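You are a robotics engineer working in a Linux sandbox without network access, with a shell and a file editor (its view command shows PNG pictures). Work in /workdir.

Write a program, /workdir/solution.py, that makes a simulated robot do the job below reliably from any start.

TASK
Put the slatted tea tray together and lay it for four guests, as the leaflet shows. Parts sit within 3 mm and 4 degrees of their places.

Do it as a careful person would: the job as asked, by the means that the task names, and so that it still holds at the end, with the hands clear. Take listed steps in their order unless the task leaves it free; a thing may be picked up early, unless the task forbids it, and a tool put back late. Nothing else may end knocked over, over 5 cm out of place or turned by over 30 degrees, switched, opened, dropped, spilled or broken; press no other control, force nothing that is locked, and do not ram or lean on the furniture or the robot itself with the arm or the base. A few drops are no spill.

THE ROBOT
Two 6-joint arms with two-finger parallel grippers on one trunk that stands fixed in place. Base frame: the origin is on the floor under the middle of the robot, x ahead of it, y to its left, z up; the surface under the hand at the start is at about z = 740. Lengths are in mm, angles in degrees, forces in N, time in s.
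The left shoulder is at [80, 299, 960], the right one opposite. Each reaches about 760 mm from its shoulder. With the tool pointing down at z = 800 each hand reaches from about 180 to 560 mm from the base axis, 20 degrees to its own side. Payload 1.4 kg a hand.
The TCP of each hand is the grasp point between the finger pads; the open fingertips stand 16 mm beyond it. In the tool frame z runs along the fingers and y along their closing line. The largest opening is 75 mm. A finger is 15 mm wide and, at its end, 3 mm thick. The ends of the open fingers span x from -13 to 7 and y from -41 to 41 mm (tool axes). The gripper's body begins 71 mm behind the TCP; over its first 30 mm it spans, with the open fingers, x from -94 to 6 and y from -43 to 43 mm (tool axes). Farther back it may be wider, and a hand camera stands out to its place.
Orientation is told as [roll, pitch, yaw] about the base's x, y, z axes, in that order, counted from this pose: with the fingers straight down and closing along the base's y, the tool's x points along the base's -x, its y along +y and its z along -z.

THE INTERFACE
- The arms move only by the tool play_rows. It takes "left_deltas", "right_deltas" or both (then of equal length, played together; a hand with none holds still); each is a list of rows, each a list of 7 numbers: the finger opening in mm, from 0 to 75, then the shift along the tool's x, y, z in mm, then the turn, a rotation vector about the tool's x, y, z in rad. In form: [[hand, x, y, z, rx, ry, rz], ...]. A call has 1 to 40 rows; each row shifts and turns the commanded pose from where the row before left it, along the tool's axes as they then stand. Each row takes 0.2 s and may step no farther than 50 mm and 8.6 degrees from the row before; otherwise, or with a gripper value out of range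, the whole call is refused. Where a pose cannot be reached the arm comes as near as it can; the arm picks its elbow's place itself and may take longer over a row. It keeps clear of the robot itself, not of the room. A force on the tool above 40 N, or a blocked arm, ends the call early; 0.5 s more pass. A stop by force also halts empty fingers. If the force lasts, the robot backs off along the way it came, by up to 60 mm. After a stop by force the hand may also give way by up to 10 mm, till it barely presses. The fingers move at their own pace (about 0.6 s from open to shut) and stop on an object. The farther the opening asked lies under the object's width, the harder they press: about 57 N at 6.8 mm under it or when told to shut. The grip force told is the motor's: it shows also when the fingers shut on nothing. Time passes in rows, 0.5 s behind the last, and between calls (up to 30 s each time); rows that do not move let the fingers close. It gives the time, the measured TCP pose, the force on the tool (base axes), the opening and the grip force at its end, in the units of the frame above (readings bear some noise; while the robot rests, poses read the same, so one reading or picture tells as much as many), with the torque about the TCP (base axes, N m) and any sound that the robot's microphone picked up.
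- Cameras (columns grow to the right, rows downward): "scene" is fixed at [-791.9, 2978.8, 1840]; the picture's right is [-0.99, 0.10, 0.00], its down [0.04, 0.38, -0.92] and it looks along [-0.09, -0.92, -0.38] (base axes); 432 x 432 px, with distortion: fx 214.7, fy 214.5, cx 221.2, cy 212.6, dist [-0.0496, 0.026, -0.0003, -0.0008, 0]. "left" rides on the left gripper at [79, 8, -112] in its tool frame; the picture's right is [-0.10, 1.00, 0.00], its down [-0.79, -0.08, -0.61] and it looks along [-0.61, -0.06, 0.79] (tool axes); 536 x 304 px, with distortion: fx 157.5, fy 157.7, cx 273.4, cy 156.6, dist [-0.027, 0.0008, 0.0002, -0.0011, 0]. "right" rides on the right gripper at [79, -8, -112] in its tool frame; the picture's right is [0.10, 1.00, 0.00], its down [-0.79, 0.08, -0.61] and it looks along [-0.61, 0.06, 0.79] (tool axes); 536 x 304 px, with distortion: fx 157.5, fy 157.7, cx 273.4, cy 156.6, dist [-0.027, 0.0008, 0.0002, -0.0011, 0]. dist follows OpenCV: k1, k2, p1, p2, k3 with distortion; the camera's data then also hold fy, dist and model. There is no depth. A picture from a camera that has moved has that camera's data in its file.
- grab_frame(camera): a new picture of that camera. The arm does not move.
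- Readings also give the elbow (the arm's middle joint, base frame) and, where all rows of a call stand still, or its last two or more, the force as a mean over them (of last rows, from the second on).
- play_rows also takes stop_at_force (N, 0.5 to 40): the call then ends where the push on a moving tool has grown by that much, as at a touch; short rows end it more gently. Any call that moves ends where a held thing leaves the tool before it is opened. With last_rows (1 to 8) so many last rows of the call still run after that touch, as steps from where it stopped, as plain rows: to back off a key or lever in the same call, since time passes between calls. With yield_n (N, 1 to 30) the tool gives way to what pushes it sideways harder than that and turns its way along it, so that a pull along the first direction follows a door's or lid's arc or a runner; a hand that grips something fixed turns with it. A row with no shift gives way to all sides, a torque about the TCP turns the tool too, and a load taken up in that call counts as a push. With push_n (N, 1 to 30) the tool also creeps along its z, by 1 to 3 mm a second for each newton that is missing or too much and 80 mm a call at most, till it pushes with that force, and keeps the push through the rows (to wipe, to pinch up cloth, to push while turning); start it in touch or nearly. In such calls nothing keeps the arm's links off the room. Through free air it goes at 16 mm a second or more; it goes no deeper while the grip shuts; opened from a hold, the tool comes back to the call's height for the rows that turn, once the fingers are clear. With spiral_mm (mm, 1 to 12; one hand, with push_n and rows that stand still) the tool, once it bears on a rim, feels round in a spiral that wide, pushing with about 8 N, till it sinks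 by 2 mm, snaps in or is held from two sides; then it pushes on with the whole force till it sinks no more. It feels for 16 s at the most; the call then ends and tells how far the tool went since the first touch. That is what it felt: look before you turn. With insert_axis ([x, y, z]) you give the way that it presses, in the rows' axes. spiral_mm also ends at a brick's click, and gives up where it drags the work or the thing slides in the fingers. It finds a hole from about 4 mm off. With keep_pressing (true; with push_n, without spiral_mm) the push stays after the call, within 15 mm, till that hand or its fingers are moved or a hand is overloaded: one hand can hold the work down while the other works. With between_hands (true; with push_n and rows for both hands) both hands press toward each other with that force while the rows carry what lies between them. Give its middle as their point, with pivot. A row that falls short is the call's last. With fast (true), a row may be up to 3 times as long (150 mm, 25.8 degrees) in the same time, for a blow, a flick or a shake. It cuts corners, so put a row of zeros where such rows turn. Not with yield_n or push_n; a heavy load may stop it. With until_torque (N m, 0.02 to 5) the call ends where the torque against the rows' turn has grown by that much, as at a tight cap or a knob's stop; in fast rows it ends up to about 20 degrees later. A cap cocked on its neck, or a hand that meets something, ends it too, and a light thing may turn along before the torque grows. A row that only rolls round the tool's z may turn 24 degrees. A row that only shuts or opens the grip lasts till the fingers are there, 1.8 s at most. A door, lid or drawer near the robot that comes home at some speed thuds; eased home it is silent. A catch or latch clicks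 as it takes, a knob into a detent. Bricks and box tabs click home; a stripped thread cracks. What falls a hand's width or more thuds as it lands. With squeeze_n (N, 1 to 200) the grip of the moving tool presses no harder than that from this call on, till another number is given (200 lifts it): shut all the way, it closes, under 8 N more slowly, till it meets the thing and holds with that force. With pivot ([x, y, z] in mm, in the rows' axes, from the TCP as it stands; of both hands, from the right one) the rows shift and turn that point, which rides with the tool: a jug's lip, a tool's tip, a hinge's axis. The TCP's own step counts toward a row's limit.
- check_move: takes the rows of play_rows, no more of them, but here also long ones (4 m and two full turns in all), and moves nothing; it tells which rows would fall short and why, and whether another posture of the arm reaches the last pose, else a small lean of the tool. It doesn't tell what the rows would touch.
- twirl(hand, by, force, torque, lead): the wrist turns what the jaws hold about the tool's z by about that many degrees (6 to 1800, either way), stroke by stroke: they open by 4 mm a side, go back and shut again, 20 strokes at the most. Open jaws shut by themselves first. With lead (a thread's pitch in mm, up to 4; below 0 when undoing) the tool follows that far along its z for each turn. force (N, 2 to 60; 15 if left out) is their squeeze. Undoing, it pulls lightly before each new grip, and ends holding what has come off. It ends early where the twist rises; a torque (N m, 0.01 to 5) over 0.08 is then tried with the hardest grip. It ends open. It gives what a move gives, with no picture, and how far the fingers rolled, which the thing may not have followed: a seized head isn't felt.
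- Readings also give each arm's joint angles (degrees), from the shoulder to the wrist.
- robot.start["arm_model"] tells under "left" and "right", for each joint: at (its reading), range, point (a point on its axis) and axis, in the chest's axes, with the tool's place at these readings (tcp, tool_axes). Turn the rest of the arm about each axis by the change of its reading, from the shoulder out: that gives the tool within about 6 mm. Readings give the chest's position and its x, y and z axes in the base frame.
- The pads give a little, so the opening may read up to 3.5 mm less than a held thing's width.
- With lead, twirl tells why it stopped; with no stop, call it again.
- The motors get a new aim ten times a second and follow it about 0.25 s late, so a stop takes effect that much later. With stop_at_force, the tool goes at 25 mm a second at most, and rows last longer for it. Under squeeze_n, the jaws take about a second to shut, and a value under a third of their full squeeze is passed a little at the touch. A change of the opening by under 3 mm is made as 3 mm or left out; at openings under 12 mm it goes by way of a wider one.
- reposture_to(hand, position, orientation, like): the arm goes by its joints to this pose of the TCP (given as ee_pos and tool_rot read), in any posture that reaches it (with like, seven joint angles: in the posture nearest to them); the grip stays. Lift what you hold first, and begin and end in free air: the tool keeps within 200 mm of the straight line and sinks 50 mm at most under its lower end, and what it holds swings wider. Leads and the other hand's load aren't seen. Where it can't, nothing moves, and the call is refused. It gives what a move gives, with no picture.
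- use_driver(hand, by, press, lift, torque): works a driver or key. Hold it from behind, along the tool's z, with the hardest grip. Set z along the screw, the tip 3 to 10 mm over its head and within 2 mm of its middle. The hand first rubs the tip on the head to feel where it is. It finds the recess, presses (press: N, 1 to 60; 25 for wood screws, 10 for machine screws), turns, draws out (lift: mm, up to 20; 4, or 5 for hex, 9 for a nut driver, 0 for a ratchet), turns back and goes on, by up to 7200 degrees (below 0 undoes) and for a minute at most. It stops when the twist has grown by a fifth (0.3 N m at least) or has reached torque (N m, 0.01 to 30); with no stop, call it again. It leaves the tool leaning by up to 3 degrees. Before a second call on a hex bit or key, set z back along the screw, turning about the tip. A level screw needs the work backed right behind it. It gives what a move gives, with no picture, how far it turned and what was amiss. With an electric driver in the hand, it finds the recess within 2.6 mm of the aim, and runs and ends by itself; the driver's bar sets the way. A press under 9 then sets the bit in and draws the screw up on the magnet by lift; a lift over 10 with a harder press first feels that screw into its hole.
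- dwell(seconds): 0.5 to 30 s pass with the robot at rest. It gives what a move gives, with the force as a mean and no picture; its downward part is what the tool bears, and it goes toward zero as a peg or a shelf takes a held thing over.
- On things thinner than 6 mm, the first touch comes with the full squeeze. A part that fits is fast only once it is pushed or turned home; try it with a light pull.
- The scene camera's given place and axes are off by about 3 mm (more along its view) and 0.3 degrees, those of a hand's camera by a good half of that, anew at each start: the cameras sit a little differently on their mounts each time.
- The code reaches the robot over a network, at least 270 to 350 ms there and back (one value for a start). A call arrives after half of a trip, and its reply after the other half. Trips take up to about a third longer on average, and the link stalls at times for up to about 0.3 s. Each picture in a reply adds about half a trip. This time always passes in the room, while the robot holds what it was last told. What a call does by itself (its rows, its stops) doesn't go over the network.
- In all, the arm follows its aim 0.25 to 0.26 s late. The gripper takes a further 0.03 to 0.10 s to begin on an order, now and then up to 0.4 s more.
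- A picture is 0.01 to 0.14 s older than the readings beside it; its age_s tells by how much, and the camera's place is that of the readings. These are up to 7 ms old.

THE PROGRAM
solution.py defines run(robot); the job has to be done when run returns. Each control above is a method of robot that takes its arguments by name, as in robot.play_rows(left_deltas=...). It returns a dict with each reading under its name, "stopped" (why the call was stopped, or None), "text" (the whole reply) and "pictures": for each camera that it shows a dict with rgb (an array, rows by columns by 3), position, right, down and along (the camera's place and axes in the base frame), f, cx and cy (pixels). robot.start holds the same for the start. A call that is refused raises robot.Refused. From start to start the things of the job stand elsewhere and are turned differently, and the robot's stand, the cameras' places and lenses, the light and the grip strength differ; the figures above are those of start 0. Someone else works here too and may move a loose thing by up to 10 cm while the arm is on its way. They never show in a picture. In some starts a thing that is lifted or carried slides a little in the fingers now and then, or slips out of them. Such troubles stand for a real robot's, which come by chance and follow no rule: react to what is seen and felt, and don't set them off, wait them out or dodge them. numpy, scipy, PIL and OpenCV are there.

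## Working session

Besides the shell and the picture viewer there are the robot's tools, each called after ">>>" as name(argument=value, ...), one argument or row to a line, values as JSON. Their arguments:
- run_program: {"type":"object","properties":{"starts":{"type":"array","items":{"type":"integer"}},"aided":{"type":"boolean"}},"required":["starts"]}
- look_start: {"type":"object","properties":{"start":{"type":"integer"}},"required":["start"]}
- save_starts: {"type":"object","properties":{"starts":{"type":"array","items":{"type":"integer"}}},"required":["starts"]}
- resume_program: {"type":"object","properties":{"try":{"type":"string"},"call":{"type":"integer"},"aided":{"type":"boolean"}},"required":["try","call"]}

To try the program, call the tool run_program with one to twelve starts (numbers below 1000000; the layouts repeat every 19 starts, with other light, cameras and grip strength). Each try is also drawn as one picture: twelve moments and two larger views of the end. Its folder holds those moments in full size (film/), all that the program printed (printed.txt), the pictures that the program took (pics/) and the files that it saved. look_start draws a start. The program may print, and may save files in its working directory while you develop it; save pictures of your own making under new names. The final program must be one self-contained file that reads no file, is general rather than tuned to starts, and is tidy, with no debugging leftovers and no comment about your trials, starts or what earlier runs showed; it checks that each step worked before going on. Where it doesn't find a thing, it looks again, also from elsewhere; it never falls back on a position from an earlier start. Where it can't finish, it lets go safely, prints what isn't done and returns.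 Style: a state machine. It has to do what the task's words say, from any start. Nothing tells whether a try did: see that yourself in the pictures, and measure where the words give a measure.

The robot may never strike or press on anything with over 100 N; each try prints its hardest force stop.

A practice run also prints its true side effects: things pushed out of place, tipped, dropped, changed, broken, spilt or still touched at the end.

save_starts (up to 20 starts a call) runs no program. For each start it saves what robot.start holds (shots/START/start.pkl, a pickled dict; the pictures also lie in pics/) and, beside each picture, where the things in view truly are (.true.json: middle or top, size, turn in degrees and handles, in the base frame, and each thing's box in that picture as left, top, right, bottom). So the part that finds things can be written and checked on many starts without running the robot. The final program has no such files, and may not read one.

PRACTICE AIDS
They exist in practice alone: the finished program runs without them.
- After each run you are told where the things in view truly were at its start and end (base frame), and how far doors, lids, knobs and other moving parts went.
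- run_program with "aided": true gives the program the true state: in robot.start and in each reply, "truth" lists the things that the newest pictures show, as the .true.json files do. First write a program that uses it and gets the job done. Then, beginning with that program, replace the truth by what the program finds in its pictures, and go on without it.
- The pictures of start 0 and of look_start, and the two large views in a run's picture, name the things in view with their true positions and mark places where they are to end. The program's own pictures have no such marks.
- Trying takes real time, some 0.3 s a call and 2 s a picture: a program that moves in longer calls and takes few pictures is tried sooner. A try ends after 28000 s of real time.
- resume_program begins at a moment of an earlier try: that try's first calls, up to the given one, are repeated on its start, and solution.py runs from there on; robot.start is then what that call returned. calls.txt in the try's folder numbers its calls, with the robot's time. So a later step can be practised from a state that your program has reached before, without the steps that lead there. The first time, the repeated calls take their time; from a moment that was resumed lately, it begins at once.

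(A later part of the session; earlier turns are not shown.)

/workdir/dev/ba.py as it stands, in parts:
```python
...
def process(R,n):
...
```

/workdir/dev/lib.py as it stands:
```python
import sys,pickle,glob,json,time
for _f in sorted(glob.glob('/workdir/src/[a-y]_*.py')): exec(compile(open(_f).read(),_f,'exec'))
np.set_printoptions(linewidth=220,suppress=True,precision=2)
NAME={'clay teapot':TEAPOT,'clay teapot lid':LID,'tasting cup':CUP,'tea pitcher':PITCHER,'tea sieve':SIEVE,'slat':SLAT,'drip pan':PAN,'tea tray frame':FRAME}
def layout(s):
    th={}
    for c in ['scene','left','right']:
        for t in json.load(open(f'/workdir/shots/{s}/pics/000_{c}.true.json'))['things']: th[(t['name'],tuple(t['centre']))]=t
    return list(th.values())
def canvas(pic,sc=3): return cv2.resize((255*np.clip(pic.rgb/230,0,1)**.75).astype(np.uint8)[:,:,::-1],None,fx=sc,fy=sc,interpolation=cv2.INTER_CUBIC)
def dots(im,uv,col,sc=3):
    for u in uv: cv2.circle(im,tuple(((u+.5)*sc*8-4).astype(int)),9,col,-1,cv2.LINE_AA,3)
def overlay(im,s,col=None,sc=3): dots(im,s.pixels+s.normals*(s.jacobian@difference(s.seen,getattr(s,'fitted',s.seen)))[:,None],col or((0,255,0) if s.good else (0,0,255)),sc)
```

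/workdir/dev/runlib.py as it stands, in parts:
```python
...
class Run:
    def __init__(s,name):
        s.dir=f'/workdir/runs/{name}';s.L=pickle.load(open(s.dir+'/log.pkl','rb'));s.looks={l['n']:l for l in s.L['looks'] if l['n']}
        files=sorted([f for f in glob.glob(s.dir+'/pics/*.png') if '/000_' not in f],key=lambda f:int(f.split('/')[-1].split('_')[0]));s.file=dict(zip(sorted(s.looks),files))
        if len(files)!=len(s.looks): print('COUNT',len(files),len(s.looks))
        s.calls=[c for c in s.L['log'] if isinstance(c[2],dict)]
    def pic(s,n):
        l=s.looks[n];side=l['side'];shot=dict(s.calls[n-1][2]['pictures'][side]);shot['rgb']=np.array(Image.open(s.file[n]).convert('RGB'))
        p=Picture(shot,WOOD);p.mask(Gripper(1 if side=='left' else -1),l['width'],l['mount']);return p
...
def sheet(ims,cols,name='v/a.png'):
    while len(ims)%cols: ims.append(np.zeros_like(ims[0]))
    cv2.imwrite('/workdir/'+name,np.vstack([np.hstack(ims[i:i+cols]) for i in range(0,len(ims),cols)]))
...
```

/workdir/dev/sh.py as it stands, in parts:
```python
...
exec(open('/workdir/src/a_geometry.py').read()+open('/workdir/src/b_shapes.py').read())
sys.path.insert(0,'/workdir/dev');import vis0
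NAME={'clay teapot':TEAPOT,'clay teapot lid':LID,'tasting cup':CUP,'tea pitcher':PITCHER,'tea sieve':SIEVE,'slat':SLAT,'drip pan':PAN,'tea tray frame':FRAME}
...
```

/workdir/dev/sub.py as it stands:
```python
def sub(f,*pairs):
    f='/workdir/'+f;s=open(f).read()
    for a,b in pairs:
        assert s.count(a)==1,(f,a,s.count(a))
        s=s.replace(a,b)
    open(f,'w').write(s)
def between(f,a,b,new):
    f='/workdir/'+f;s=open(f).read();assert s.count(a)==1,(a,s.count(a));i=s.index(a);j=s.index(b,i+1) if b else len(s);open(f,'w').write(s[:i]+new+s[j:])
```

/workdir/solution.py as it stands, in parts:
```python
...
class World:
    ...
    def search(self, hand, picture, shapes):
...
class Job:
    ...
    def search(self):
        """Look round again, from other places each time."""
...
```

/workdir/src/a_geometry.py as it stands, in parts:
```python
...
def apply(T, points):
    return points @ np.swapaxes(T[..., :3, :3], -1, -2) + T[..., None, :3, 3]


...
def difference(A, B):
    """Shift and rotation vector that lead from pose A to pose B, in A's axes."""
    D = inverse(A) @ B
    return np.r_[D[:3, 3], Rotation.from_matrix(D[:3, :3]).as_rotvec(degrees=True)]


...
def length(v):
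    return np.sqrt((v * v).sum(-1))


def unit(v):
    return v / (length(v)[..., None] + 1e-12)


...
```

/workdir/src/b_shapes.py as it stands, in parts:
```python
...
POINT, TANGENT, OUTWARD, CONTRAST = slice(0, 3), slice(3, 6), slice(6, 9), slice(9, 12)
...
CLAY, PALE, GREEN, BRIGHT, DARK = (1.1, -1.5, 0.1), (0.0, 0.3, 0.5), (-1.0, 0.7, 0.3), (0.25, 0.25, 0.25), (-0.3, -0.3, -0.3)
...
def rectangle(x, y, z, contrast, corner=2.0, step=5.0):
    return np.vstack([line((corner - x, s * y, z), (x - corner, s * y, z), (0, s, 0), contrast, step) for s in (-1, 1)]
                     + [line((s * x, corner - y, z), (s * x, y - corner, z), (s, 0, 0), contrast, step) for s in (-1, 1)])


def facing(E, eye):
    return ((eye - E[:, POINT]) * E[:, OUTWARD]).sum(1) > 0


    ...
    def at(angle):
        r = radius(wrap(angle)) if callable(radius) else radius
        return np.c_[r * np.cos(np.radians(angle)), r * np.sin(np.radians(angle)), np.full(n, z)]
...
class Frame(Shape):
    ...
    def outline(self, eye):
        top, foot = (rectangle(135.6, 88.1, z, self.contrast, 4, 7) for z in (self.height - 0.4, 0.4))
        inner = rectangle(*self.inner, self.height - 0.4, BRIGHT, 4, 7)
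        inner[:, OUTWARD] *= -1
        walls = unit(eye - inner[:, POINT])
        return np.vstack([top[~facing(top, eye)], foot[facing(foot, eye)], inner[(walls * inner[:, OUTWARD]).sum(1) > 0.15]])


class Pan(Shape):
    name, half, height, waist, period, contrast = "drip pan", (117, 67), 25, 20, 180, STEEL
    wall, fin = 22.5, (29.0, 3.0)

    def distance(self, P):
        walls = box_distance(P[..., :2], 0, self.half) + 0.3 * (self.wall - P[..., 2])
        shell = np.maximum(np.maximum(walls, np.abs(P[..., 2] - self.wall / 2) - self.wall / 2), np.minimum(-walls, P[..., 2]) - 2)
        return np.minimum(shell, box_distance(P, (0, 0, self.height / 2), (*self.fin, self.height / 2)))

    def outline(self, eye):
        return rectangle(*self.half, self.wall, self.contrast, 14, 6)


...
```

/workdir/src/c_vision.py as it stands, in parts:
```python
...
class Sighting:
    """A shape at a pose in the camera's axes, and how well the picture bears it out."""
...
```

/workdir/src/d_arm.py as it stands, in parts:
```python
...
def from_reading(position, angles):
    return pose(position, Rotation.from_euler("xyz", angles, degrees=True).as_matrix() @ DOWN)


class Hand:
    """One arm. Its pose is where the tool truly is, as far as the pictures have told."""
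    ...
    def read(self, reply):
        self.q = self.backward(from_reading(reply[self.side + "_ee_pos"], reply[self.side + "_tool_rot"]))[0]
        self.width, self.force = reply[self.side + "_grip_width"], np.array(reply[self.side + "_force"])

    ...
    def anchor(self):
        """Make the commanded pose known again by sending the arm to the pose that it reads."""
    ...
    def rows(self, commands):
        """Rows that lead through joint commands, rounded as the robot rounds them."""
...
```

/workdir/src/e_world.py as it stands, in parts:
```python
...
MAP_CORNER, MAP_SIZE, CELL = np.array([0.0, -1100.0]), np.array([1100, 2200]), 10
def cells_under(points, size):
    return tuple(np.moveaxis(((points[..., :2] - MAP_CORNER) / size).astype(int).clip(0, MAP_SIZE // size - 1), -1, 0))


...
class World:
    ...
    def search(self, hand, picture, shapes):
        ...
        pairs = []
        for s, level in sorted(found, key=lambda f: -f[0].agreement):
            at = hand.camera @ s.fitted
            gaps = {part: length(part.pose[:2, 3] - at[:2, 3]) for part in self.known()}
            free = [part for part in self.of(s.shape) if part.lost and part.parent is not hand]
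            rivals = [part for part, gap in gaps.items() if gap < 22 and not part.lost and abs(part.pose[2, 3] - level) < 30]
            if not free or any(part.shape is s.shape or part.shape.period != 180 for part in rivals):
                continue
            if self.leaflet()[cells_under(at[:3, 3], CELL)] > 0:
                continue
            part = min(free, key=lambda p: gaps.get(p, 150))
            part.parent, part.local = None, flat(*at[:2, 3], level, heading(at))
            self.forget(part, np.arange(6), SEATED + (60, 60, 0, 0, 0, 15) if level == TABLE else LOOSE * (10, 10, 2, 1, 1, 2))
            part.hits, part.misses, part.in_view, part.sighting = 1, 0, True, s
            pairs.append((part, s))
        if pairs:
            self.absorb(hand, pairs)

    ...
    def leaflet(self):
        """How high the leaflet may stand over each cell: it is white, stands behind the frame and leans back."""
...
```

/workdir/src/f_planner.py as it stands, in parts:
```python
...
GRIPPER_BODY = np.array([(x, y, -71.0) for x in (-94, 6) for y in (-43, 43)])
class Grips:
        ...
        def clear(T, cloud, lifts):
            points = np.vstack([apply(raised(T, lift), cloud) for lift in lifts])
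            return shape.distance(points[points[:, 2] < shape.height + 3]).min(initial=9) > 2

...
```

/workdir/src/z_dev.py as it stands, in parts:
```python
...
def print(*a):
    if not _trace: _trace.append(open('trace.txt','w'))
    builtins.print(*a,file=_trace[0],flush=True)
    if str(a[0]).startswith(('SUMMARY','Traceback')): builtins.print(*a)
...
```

View /workdir/v/a.png

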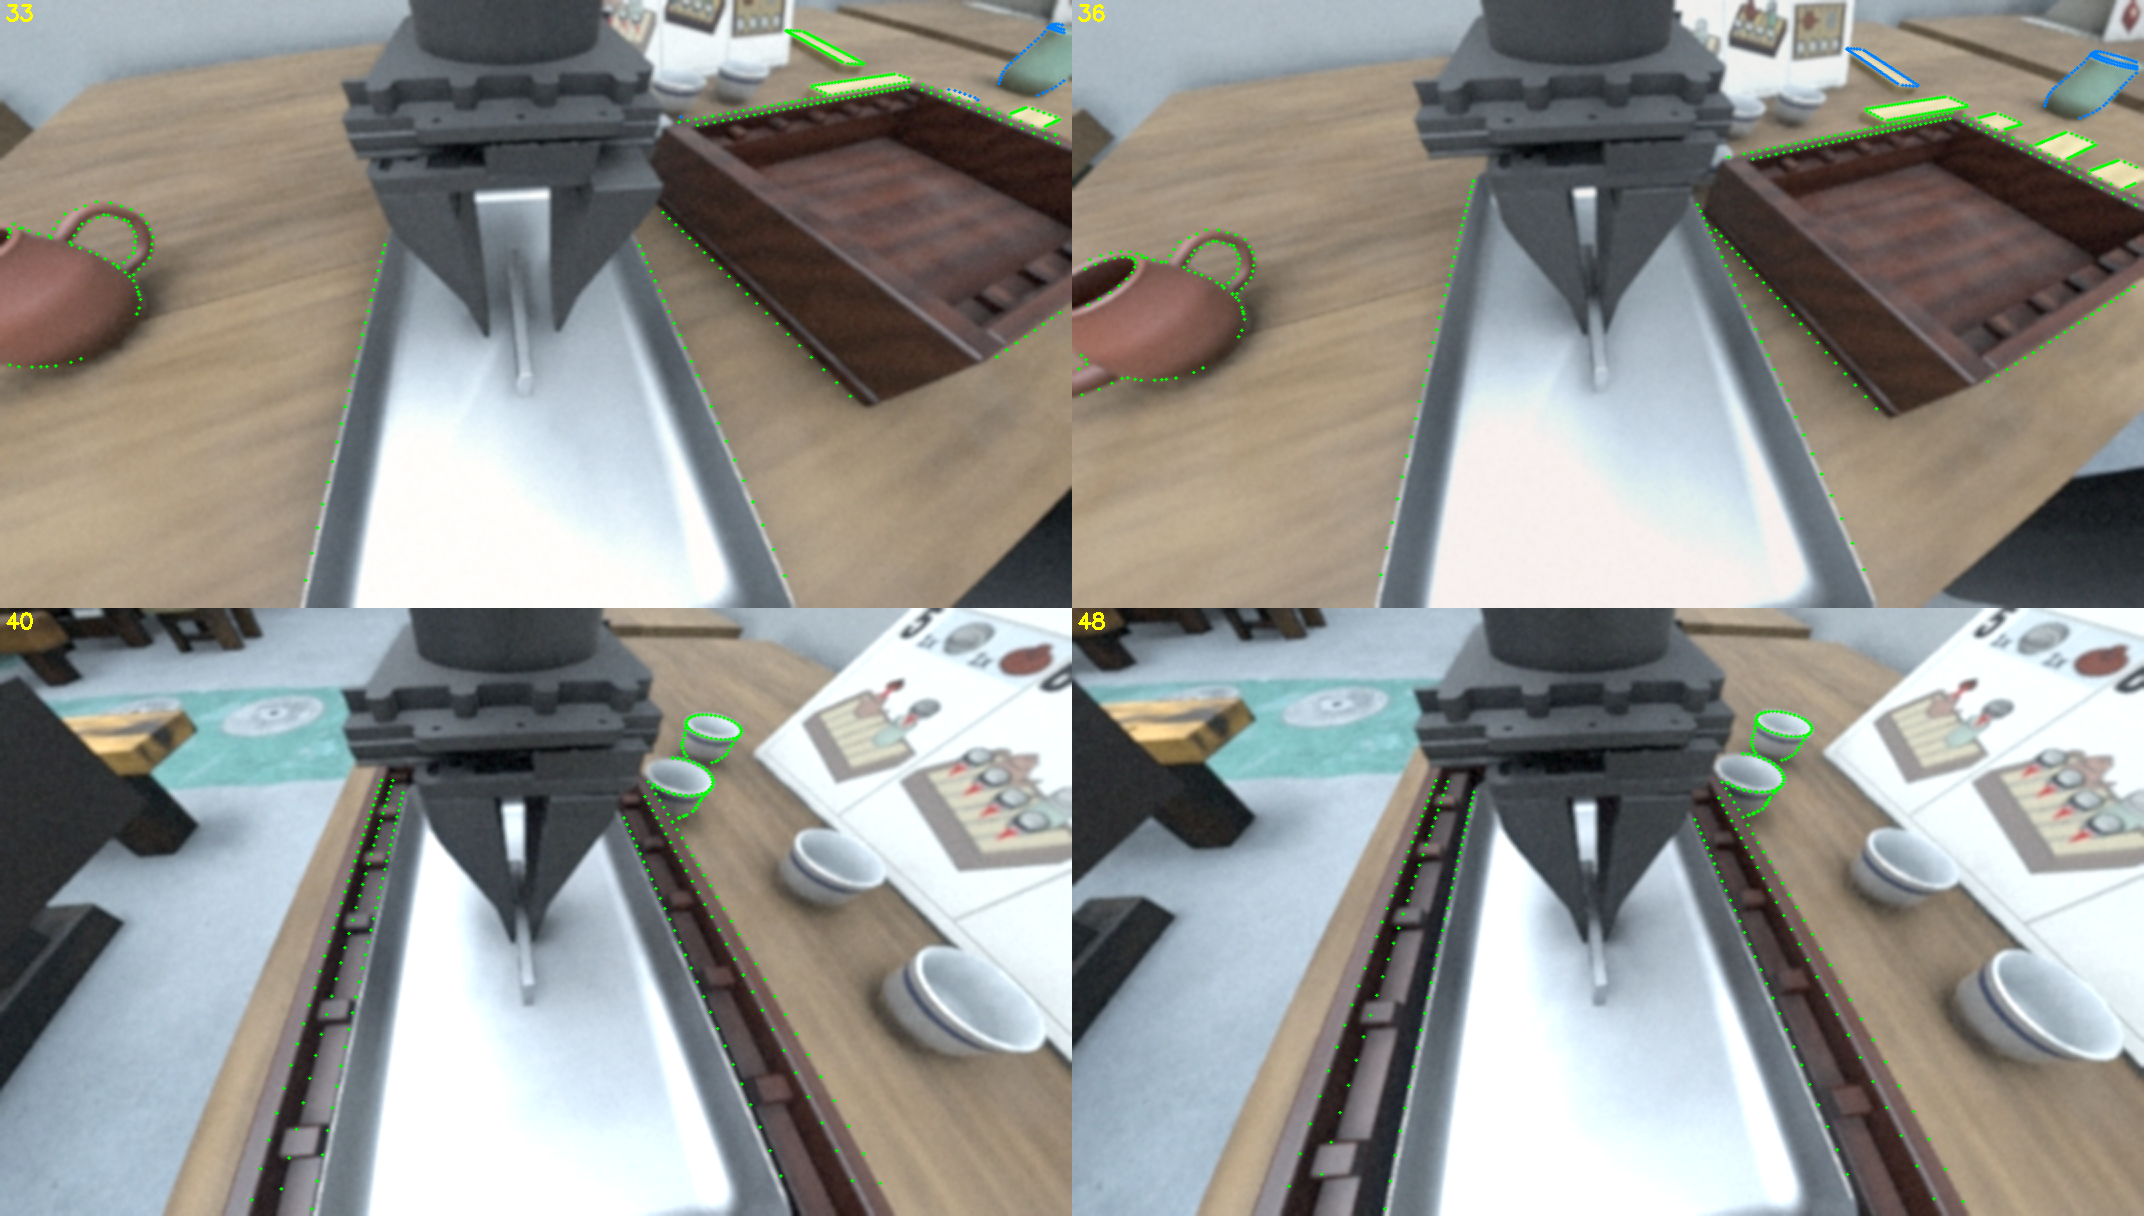

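```bash
cd /workdir; ls runs/020_start18/film | head -20; python3 - <<'E'
import sys;sys.path.insert(0,'dev')
from runlib import *
R=Run('020_start18')
for n in range(689,700):
    c=R.calls[n-1];o=c[2];print(n,c[0],o.get('left_ee_pos'),o.get('left_tool_rot'),o.get('left_force'),o.get('left_joint angles'),o.get('left_elbow'))
for n in (686,688,690,692):
    if n in R.looks: print(n,[(t['name'],t['centre'],t['yaw']) for t in R.looks[n]['truth'] if 'teapot' in t['name']])
fs=sorted(glob.glob(R.dir+'/pics/*.png'),key=lambda f:int(f.split('/')[-1].split('_')[0]));print(fs[-4:])
ims=[cv2.resize(cv2.imread(f)[::-1,::-1],None,fx=1.5,fy=1.5) for f in fs[-4:]];sheet([i for i in ims if i.shape==ims[0].shape],2)
E
```

```text
00_0s.png
01_40s.png
02_87s.png
03_127s.png
04_181s.png
05_282s.png
06_393s.png
07_609s.png
08_716s.png
09_837s.png
10_1033s.png
11_1168s.png
COUNT 278 276
689 play_rows [571.3, 481.8, 845.4] [6.3, -0.1, -78.1] [-10.3, -2.5, -0.7] [-15.1, 65.4, 0.0, 35.1, 73.2, 89.6, -93.2] [311.1, 368.0, 1070.0]
690 grab_frame None None None None None
691 play_rows [586.0, 484.2, 804.1] [7.0, -0.2, -78.0] [3.5, 0.8, 0.7] [-15.0, 72.7, 0.0, 30.1, 70.2, 89.4, -92.9] [323.0, 370.0, 1037.9]
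692 grab_frame None None None None None
693 play_rows [572.7, 480.1, 773.8] [3.1, -0.4, -77.8] [-3.5, -1.0, -2.8] [-14.9, 75.0, 0.0, 32.0, 69.9, 89.5, -92.6] [325.9, 370.8, 1028.1]
694 reposture_to [574.9, 481.5, 768.4] [3.4, -0.4, -77.7] [11.9, 3.4, -1.9] [-15.0, 76.2, 0.0, 30.8, 69.6, 89.5, -92.6] [327.2, 370.8, 1023.0]
695 play_rows [584.1, 483.3, 775.1] [5.6, -0.3, -77.9] [11.7, 2.1, -1.2] [-14.9, 75.9, 0.0, 30.2, 68.4, 89.5, -92.7] [327.1, 371.0, 1025.2]
696 reposture_to [584.9, 484.2, 782.0] [6.3, -0.2, -77.8] [-8.9, -2.3, -0.2] [-14.9, 74.3, 0.0, 31.8, 67.5, 89.5, -92.7] [324.9, 371.2, 1031.0]
697 play_rows [585.1, 483.4, 783.0] [6.3, -0.3, -77.9] [9.6, 2.2, -1.5] [-14.9, 74.4, 0.0, 31.5, 67.9, 89.4, -92.7] [324.9, 369.9, 1030.8]
698 reposture_to [583.8, 483.7, 781.2] [6.0, -0.2, -77.9] [10.8, 2.8, -0.8] [-14.9, 74.3, 0.0, 31.9, 67.7, 89.5, -92.8] [325.0, 371.1, 1030.8]
699 play_rows [589.0, 484.0, 784.5] [7.1, -0.1, -78.1] [11.6, 3.2, -3.2] [-14.8, 74.7, 0.0, 30.6, 67.6, 89.5, -92.9] [326.1, 369.8, 1030.1]
686 [('clay teapot', [453.0, 410.0, 816.0], -90.0), ('clay teapot lid', [451.0, 412.0, 851.0], 123.0)]
688 [('clay teapot', [453.0, 410.0, 816.0], -90.0), ('clay teapot lid', [451.0, 412.0, 851.0], 123.0)]
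690 [('clay teapot', [453.0, 410.0, 816.0], -90.0), ('clay teapot lid', [451.0, 412.0, 851.0], 123.0)]
692 [('clay teapot', [453.0, 410.0, 816.0], -90.0), ('clay teapot lid', [451.0, 412.0, 851.0], 123.0)]
['/workdir/runs/020_start18/pics/744_left.png', '/workdir/runs/020_start18/pics/746_left.png', '/workdir/runs/020_start18/pics/748_left.png', '/workdir/runs/020_start18/pics/750_left.png']
```

View /workdir/runs/020_start18/film.png

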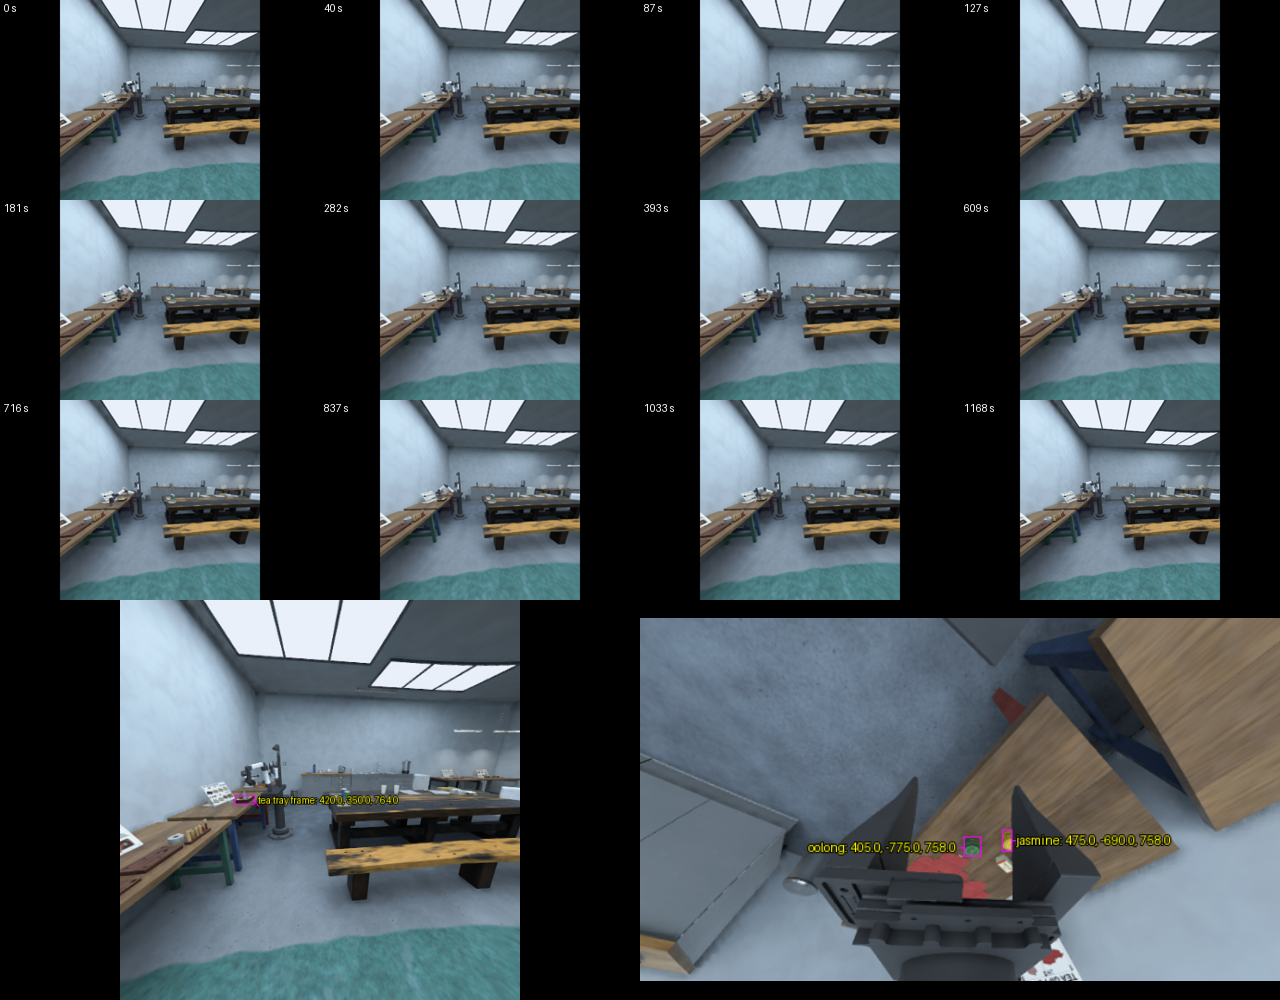

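```bash
cd /workdir; grep -A400 "550s reach" runs/020_start8/trace.txt | grep -v -E "TEXT [0-9]+ \['stops so far: 1, the hardest at 40 N'\]$" | grep -v -E "see +[0-9]+.? +-- \['pitcher'\] *$" | cut -c1-175 | head -70; python3 - <<'E'
import sys;sys.path.insert(0,'dev')
from runlib import *
R=Run('020_start3');o=R.calls[472][2];print(o['right_ee_pos'],o['right_tool_rot'],o['right_joint angles'])
T=from_reading(o['right_ee_pos'],o['right_tool_rot']);print(apply(T,GRIPPER_BODY),apply(T,np.array([[79,-8,-112.],[0,0,16]])))
E
```

```text
   550s reach pitcher left fam 0 at [671.2  43.9 739.8] tilt 50 to table [455. 105.]
    393 l see  1  P0.87   grasp [80.  -3.2 71.3  0.4 -0.   0.4] T[670.0, 72.0, 773.0] -50.0 0
   555s grasp 
    395 l see  1  P0.84   grasp [49.5 -0.3 39.8 -0.1  0.4 -0.1] T[670.0, 72.0, 773.0] -50.0 0
    398 l see  1  P0.81   grasp [52.5  0.4 37.4 -0.2  1.2 -0.1] T[670.0, 72.0, 773.0] -50.0 0
    401 l see  1  P0.84   grasp [48.9  0.3 40.9  0.2  0.1  0. ] T[670.0, 72.0, 773.0] -50.0 0
    404 l see  1  P0.71   grasp [44.9  0.7 38.2 -0.2 -0.1 -0.1] T[670.0, 72.0, 773.0] -50.0 0
    406 l see  0  --   grasp [-4.9 -0.1 -0.8 -0.2 -0.8 -0. ] T[670.0, 72.0, 773.0] -50.0 0
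    409 l see  0  --   grasp [-3.5 -0.5 -1.2 -0.  -0.2 -0.1] T[670.0, 72.0, 773.0] -50.0 0
    412 l see  0  --   grasp [ 3.7 -0.3  0.6  0.1  0.8  0.1] T[670.0, 72.0, 773.0] -50.0 0
    415 l see  0  --   grasp [ 2.   1.2  0.4 -0.   0.2 -0.1] T[670.0, 72.0, 773.0] -50.0 0
   TEXT 417 ['stopped in row 6 (left hand): the held thing left the tool; the commanded pose is now the measured one']
grasp: the left arm was stopped: stopped in row 6 (left hand): the held thing left the tool; the commanded pose is now the measured one
   586s recover 
   588s carry width 51.2
    420 l see  0  --   inhand [-1.3 -1.1 -0.2  0.1 -0.4  0.2]
    422 l see  4  --   est [-4.3  6.1 29.9] yaw 0.4 lean 2.2 inhand [-1.4 -1.1 -0.2  0.1 -0.4  0.2]
   592s set_down 
    424 l see  3F --   est [-7.6  5.3 28.5] yaw -0.3 lean 3.4 inhand [-1.3 -1.1 -0.3  0.1 -0.5  0.2]
    427 l see  4F --   est [-8.6  5.2 28.5] yaw -0.3 lean 3.4 inhand [-1.3 -1.2 -0.3  0.1 -0.5  0.2]
    430 l see  4F --   est [-8.6  5.8 27.8] yaw -0.4 lean 3.5 inhand [-1.2 -1.2 -0.4  0.1 -0.5  0.2]
    433 l see  4F --   est [-8.8  5.6 27.8] yaw -0.0 lean 3.7 inhand [-1.2 -1.3 -0.4  0.1 -0.5  0.2]
    436 l see  3F --   est [-8.9  5.9 27.5] yaw -0.2 lean 3.8 inhand [-1.2 -1.3 -0.5  0.1 -0.6  0.2]
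    439 l see  4F --   est [-9.3  5.9 27.6] yaw -0.0 lean 3.8 inhand [-1.2 -1.3 -0.5  0.1 -0.6  0.2]
    441 l see  3F --   est [-10.2   6.   26.7] yaw -0.3 lean 4.3 inhand [-1.2 -1.4 -0.6  0.1 -0.6  0.2]
    443 l see  4  --   est [-4.4  7.5 28.8] yaw 0.6 lean 3.1 inhand [-1.1 -1.4 -0.6  0.1 -0.6  0.2]
    445 l see  4F --   est [-5.9  6.2 28. ] yaw -0.4 lean 2.4 inhand [-1.2 -1.4 -0.6  0.1 -0.6  0.2]
    448 l see  3F --   est [-6.9  6.3 27.3] yaw -0.3 lean 3.2 inhand [-1.2 -1.4 -0.6  0.1 -0.6  0.2]
    451 l see  4F --   est [-7.2  6.3 27.3] yaw -0.3 lean 3.4 inhand [-1.2 -1.4 -0.6  0.1 -0.6  0.2]
    454 l see  4F --   est [-8.   6.5 27.1] yaw -0.2 lean 3.4 inhand [-1.2 -1.4 -0.7  0.1 -0.6  0.2]
    457 l see  4F --   est [-8.3  6.3 27.1] yaw -0.1 lean 3.7 inhand [-1.2 -1.4 -0.7  0.1 -0.6  0.2]
    460 l see  4F --   est [-8.8  6.2 27.2] yaw -0.0 lean 3.7 inhand [-1.2 -1.4 -0.7  0.1 -0.6  0.2]
    462 l see  4F --   est [-9.8  6.7 26.5] yaw -0.4 lean 4.1 inhand [-1.2 -1.4 -0.7  0.1 -0.6  0.2]
    464 l see  5F --   est [-10.3   6.9  28.7] yaw 1.0 lean 3.5 inhand [-1.2 -1.4 -0.8  0.1 -0.6  0.2]
    466 l see  4F --   est [-11.3   6.2  27.3] yaw 0.4 lean 3.3 inhand [-1.3 -1.4 -0.7  0.1 -0.6  0.2]
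    469 l see  4F --   est [-10.8   6.2  26.8] yaw 0.4 lean 3.9 inhand [-1.3 -1.4 -0.8  0.1 -0.6  0.2]
    472 l see  4F --   est [-10.5   6.4  26.9] yaw 0.3 lean 4.0 inhand [-1.3 -1.4 -0.8  0.1 -0.6  0.2]
    475 l see  4F --   est [-10.9   6.8  26.9] yaw 0.1 lean 3.9 inhand [-1.3 -1.4 -0.8  0.1 -0.6  0.2]
    478 l see  4F --   est [-11.    6.6  26.9] yaw 0.2 lean 3.8 inhand [-1.3 -1.5 -0.8  0.1 -0.7  0.2]
    481 l see  4F --   est [-11.4   6.5  26.8] yaw 0.2 lean 3.8 inhand [-1.3 -1.5 -0.8  0.1 -0.7  0.2]
    483 l see  3F --   est [-12.2   6.2  26. ] yaw 0.0 lean 4.2 inhand [-1.3 -1.5 -0.8  0.1 -0.7  0.2]
    485 l see  5F --   est [-13.6   6.4  28.3] yaw 1.2 lean 4.1 inhand [-1.4 -1.4 -0.8  0.1 -0.7  0.2]
    487 l see  5F --   est [-13.2   6.2  26.4] yaw 0.8 lean 3.2 inhand [-1.4 -1.4 -0.8  0.1 -0.7  0.2]
    490 l see  4F --   est [-11.6   6.6  26.2] yaw 0.2 lean 3.4 inhand [-1.4 -1.4 -0.8  0.  -0.7  0.2]
    493 l see  4F --   est [-11.9   5.8  25.7] yaw 0.3 lean 3.8 inhand [-1.4 -1.4 -0.9  0.  -0.7  0.2]
    496 l see  4F --   est [-12.1   6.   25.6] yaw 0.2 lean 3.9 inhand [-1.4 -1.5 -0.9  0.  -0.7  0.2]
    499 l see  4F --   est [-12.    6.7  25.8] yaw 0.3 lean 4.0 inhand [-1.4 -1.5 -0.9  0.  -0.7  0.2]
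    502 l see  4F --   est [-12.1   6.5  25.6] yaw 0.3 lean 4.0 inhand [-1.5 -1.5 -0.9  0.  -0.7  0.2]
    504 l see  3F --   est [-12.8   4.5  23.1] yaw -0.1 lean 4.6 inhand [-1.5 -1.5 -0.9  0.  -0.7  0.2]
    506 l see  4F --   est [-11.    8.9  27.2] yaw 0.7 lean 4.0 inhand [-1.5 -1.5 -0.9  0.  -0.7  0.2]
    508 l see  5F --   est [-12.    7.5  25.9] yaw 0.5 lean 3.1 inhand [-1.5 -1.5 -0.9  0.  -0.7  0.2]
    511 l see  5F --   est [-11.8   5.9  25.2] yaw 0.1 lean 3.7 inhand [-1.5 -1.5 -1.   0.  -0.7  0.2]
    514 l see  4F --   est [-11.9   5.8  25.1] yaw 0.3 lean 3.8 inhand [-1.5 -1.5 -1.   0.  -0.7  0.2]
    517 l see  4F --   est [-11.9   5.8  25.1] yaw 0.5 lean 3.7 inhand [-1.5 -1.5 -1.   0.  -0.7  0.1]
    520 l see  4F --   est [-12.5   6.2  24.8] yaw 0.5 lean 3.7 inhand [-1.6 -1.6 -1.   0.  -0.7  0.1]
    523 l see  4F --   est [-11.8   7.   25.3] yaw 0.5 lean 3.2 inhand [-1.6 -1.6 -1.   0.  -0.7  0.1]
    525 l see  2F --   est [-13.    2.8  21.4] yaw 0.4 lean 4.3 inhand [-1.6 -1.6 -1.   0.  -0.7  0.1]
    527 l see  4F --   est [-10.7   7.8  26.1] yaw 0.6 lean 3.3 inhand [-1.6 -1.6 -1.   0.  -0.7  0.1]
    529 l see  5F --   est [-11.1   5.5  23.4] yaw 0.5 lean 2.7 inhand [-1.6 -1.6 -1.1  0.  -0.7  0.1]
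    532 l see  5F --   est [-10.8   5.3  22.8] yaw 0.3 lean 2.8 inhand [-1.7 -1.6 -1.1  0.  -0.7  0.1]
    535 l see  3F --   est [-10.9   4.7  22.2] yaw 0.4 lean 3.1 inhand [-1.7 -1.6 -1.1  0.  -0.7  0.1]
    538 l see  3F --   est [-10.8   4.3  22. ] yaw 0.4 lean 3.4 inhand [-1.7 -1.6 -1.2  0.  -0.7  0.1]
    541 l see  4F --   est [-11.    5.1  22.6] yaw 0.3 lean 3.6 inhand [-1.7 -1.6 -1.2  0.  -0.7  0.1]
    544 l see  4F --   est [-11.2   5.   22.5] yaw 0.4 lean 3.7 inhand [-1.8 -1.6 -1.2  0.  -0.7  0.1]
    546 l see  3F --   est [-12.3   5.1  17.8] yaw 0.7 lean 4.1 inhand [-1.8 -1.6 -1.2  0.  -0.7  0.1]
    548 l see  5F --   est [-9.   8.9 21.1] yaw 1.2 lean 3.5 inhand [-1.7 -1.6 -1.2  0.  -0.7  0.1]
   TEXT 550 ['stops so far: 1, the hardest at 40 N', 'stopped in row 1 (left hand): the force on the tool passed its limit at 40 N (the readings are from after the stop); the 
let_go: the left arm was stopped: stopped in row 1 (left hand): the force on the tool passed its limit at 40 N (the readings are from after the stop); the commanded pose is no
   773s recover 
    554 l see  2F -- ['pitcher']  est [-9.7  4.5  0. ] yaw 0.8 lean 0.0
[199.2, -173.7, 875.1] [1.6, 26.9, 46.3] [42.9, 22.8, 0.0, 113.0, 71.1, 90.0, -3.0]
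[[ 311.43 -121.34  894.79]
 [ 250.03  -61.16  896.93]
 [ 249.82 -185.81  940.04]
 [ 188.42 -125.63  942.18]] [[ 193.49 -195.77 1010.49]
 [ 193.88 -178.62  860.84]]
```

```bash
cd /workdir; cat src/a_geometry.py src/b_shapes.py src/c_vision.py src/d_arm.py > solution.py; cat >> solution.py <<'E'

import re
def run(robot):
    h=Hand(robot,'right');h.anchor();out=[]
    for opening in (46,):
      for rot in ([0,0,0],[0,30,0],[0,30,45],[0,45,0],[0,0,90]):
        for y in (-180,):
            line=[]
            for z in (756,780,810,840,870,900,930):
                xs=np.arange(260,140,-3.2);prev=h.aim;rows=[]
                for x in xs:
                    T=from_reading([x,y,z],rot);d=difference(prev,T);rows.append([opening,*d[:3].round(1).tolist(),*np.radians(d[3:]).round(4).tolist()]);prev=T
                t=robot.check_move(right_deltas=rows)['text'];m=re.search(r'row (\d+)[^\n]{0,60}',t)
                line.append(f"{z}:"+(f"{xs[int(m[1])-1]:.0f}{'B' if 'body' in m[0] else 'J' if 'joint' in m[0] else '?'}" if m else 'ok'))
            print(rot,y,*line)
    print(t[:300])
E
cd dev; python3 runlib.py 020_start8 s 404 415 420 441
```

```text
(no output)
```

>>> run_program(
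  starts=[3],
  aided=true,
)

```text
start 3: the program ran to its end; ended at 12 s after 36 calls; force stops 0; side effects: none; picture: runs/021_start3/film.png
truly, at the start (base frame, mm): drip pan middle [644.0, 195.0, 752.0], turned -52.0 degrees; slat middle [209.0, -121.0, 746.0], turned -52.0 degrees; slat middle [236.0, -198.0, 746.0], turned -44.0 degrees; slat middle [342.0, -176.0, 746.0], turned -47.0 degrees; slat middle [354.0, -240.0, 746.0], turned -49.0 degrees; slat middle [423.0, -276.0, 746.0], turned -47.0 degrees; slat middle [465.0, -411.0, 746.0], turned 32.0 degrees; clay teapot middle [802.0, 307.0, 768.0], turned 14.0 degrees; clay teapot lid middle [694.0, 362.0, 754.0], turned 7.0 degrees; tea pitcher middle [413.0, -466.0, 773.0], turned -47.0 degrees; tea sieve middle [253.0, -379.0, 753.0], turned 44.0 degrees; tasting cup middle [699.0, 1.0, 756.0], turned 34.0 degrees; tasting cup middle [635.0, -73.0, 756.0], turned -37.0 degrees; tasting cup middle [593.0, -151.0, 756.0], turned -35.0 degrees; tasting cup middle [531.0, -193.0, 756.0], turned -120.0 degrees; tea tray frame middle [474.0, 21.0, 764.0], turned -135.0 degrees
truly, at the end (base frame, mm): drip pan middle [644.0, 195.0, 752.0], turned -52.0 degrees; slat middle [209.0, -121.0, 746.0], turned -52.0 degrees; slat middle [236.0, -198.0, 746.0], turned -44.0 degrees; slat middle [342.0, -176.0, 746.0], turned -47.0 degrees; slat middle [354.0, -240.0, 746.0], turned -49.0 degrees; slat middle [423.0, -276.0, 746.0], turned -47.0 degrees; slat middle [465.0, -411.0, 746.0], turned 32.0 degrees; clay teapot middle [802.0, 307.0, 768.0], turned 14.0 degrees; clay teapot lid middle [694.0, 362.0, 754.0], turned 7.0 degrees; tea pitcher middle [413.0, -466.0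, 773.0], turned -47.0 degrees; tea sieve middle [253.0, -379.0, 753.0], turned 44.0 degrees; tasting cup middle [699.0, 1.0, 756.0], turned 34.0 degrees; tasting cup middle [635.0, -73.0, 756.0], turned -37.0 degrees; tasting cup middle [593.0, -151.0, 756.0], turned -35.0 degrees; tasting cup middle [531.0, -193.0, 756.0], turned -120.0 degrees; tea tray frame middle [474.0, 21.0, 764.0], turned -135.0 degrees
[0, 0, 0] -180 756:177? 780:167? 810:167? 840:167? 870:167? 900:ok 930:ok
[0, 30, 0] -180 756:145B 780:161? 810:174? 840:174? 870:170? 900:ok 930:ok
[0, 30, 45] -180 756:247? 780:260? 810:260? 840:260? 870:260? 900:260? 930:260?
[0, 45, 0] -180 756:ok 780:158? 810:177? 840:177? 870:170? 900:260J 930:260?
[0, 0, 90] -180 756:222? 780:222? 810:218? 840:260? 870:260? 900:ok 930:ok
every row is in reach
```

View /workdir/v/a.png

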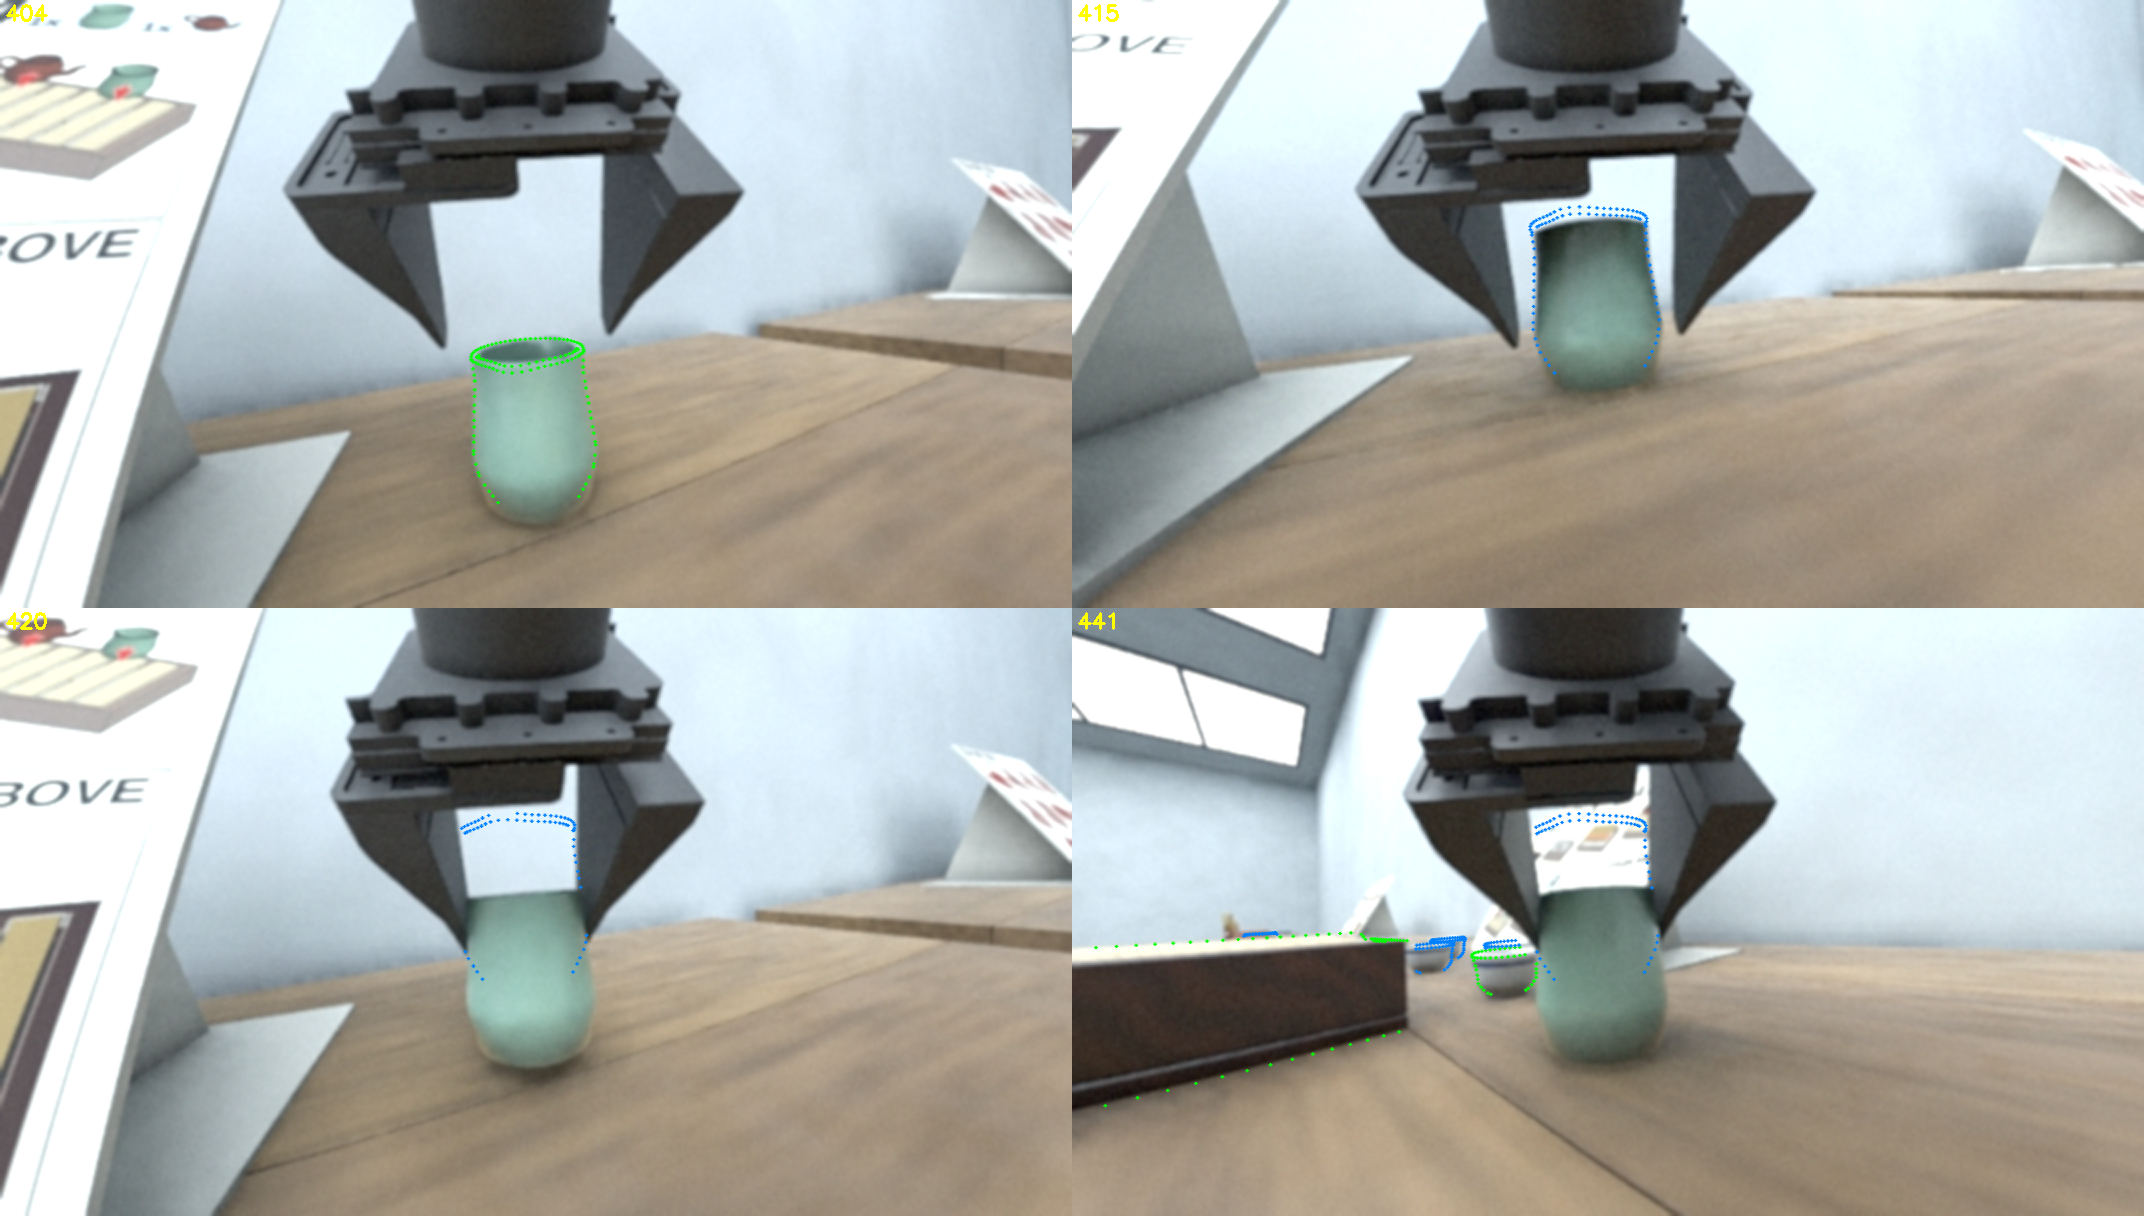

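```bash
cd /workdir; cat > /tmp/e.py <<'E'
import sys;sys.path.insert(0,'/workdir/dev')
from sub import *
between('src/b_shapes.py','''        inner = rectangle(*self.inner''','''

class Pan''','''        ledges = [line((x - 14, s * self.ledge, self.ledge_top), (x + 14, s * self.ledge, self.ledge_top), (0, s, 0), BRIGHT, 9)
                  for x in range(-100, 101, 40) for s in (-1, 1)]
        inner = np.vstack([rectangle(*self.inner, self.height - 0.4, BRIGHT, 4, 7), *ledges])
        inner[:, OUTWARD] *= -1
        walls = unit(eye - inner[:, POINT])
        near=top[(unit(eye - top[:, POINT]) * top[:, OUTWARD]).sum(1) > 0.15];near[:,CONTRAST]=BRIGHT
        return np.vstack([top[~facing(top, eye)], near, foot[facing(foot, eye)], inner[(walls * inner[:, OUTWARD]).sum(1) > 0.15]])
''')
sub('src/e_world.py',('''            if self.leaflet()[cells_under(at[:3, 3], CELL)] > 0:
                continue
''',''))
E
python3 /tmp/e.py; python3 - <<'E'
import re
s=open('/workdir/dev/runlib.py').read()
s=s.replace("s.file=dict(zip(sorted(s.looks),files))\n        if len(files)!=len(s.looks): print('COUNT',len(files),len(s.looks))\n        s.calls=[c for c in s.L['log'] if isinstance(c[2],dict)]",
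"s.calls=[c for c in s.L['log'] if isinstance(c[2],dict)]\n        grabs=[i+1 for i,c in enumerate(s.calls) if c[0]=='grab_frame'];s.file=dict(zip(grabs,files))\n        if len(files)!=len(grabs): print('COUNT',len(files),len(grabs))")
open('/workdir/dev/runlib.py','w').write(s)
E
cd dev; cat > t1.py <<'E'
import ba
from ba import *
_j=Sighting.judge;acc={}
def judge(s,p,o,w,f):
    _j(s,p,o,w,f)
    if s.shape is FRAME and len(o) and length(s.eye)<350:
        E=s.edges;P=E[:,POINT];outer=(P*E[:,OUTWARD]).sum(1)>0;br=(E[:,CONTRAST]==BRIGHT).all(1)
        for k,m in dict(top=outer&~br&(P[:,2]>40),foot=P[:,2]<5,near=outer&br,inner=~outer&(P[:,2]>40),ledge=~outer&(P[:,2]<40)).items():
            if m.sum()>4: acc.setdefault(k,[]).append((f[m].mean(),np.median(o[m]/length(s.jacobian[m,:3]))))
Sighting.judge=judge
for name in ('020_start2','020_start4','020_start14','020_start9','020_start18','020_start3','020_start8','013_start0','013_start5'):
    R=Run(name);acc.clear()
    for n in sorted(R.looks)[:110:3]: process(R,n)
    print(name,*[f"{k} {np.mean(v,0)[0]:.2f}/{np.percentile(np.array(v)[:,0],15):.2f} {np.median(v,0)[1]:+.1f}" for k,v in sorted(acc.items())])
E
python3 t1.py
```

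```text
020_start2 foot 0.87/0.74 -0.1 inner 0.91/1.00 -0.2 ledge 0.99/1.00 +0.5 near 1.00/1.00 +0.0 top 0.96/0.93 -0.1
020_start4 foot 0.91/0.80 -0.1 inner 0.98/0.95 +0.0 ledge 0.91/0.80 +0.5 near 1.00/1.00 +0.1 top 0.85/0.76 +0.0
020_start14 foot 1.00/1.00 -0.2 inner 1.00/1.00 -0.2 ledge 0.98/1.00 +0.5 near 1.00/1.00 +0.2 top 0.93/0.91 -0.0
020_start9 foot 1.00/1.00 -0.1 inner 0.98/0.98 -0.0 ledge 0.88/0.71 +0.7 near 1.00/1.00 +0.4 top 0.96/0.92 -0.0
020_start18
020_start3 foot 0.87/0.81 -0.2 inner 0.94/0.91 -0.1 ledge 0.78/0.67 +0.5 near 1.00/1.00 +0.1 top 0.80/0.70 -0.0
020_start8 foot 0.99/0.98 -0.1 inner 1.00/1.00 -0.1 ledge 0.82/0.67 +0.3 near 1.00/1.00 +0.2 top 0.96/0.94 -0.0
013_start0 foot 1.00/1.00 -0.2 inner 1.00/1.00 -0.1 ledge 0.97/0.95 +0.3 near 1.00/1.00 +0.2 top 0.95/0.92 -0.0
013_start5 foot 0.96/1.00 -0.1 inner 1.00/1.00 -0.2 ledge 1.00/1.00 +0.5 near 1.00/1.00 +0.1 top 0.98/0.95 -0.1
```

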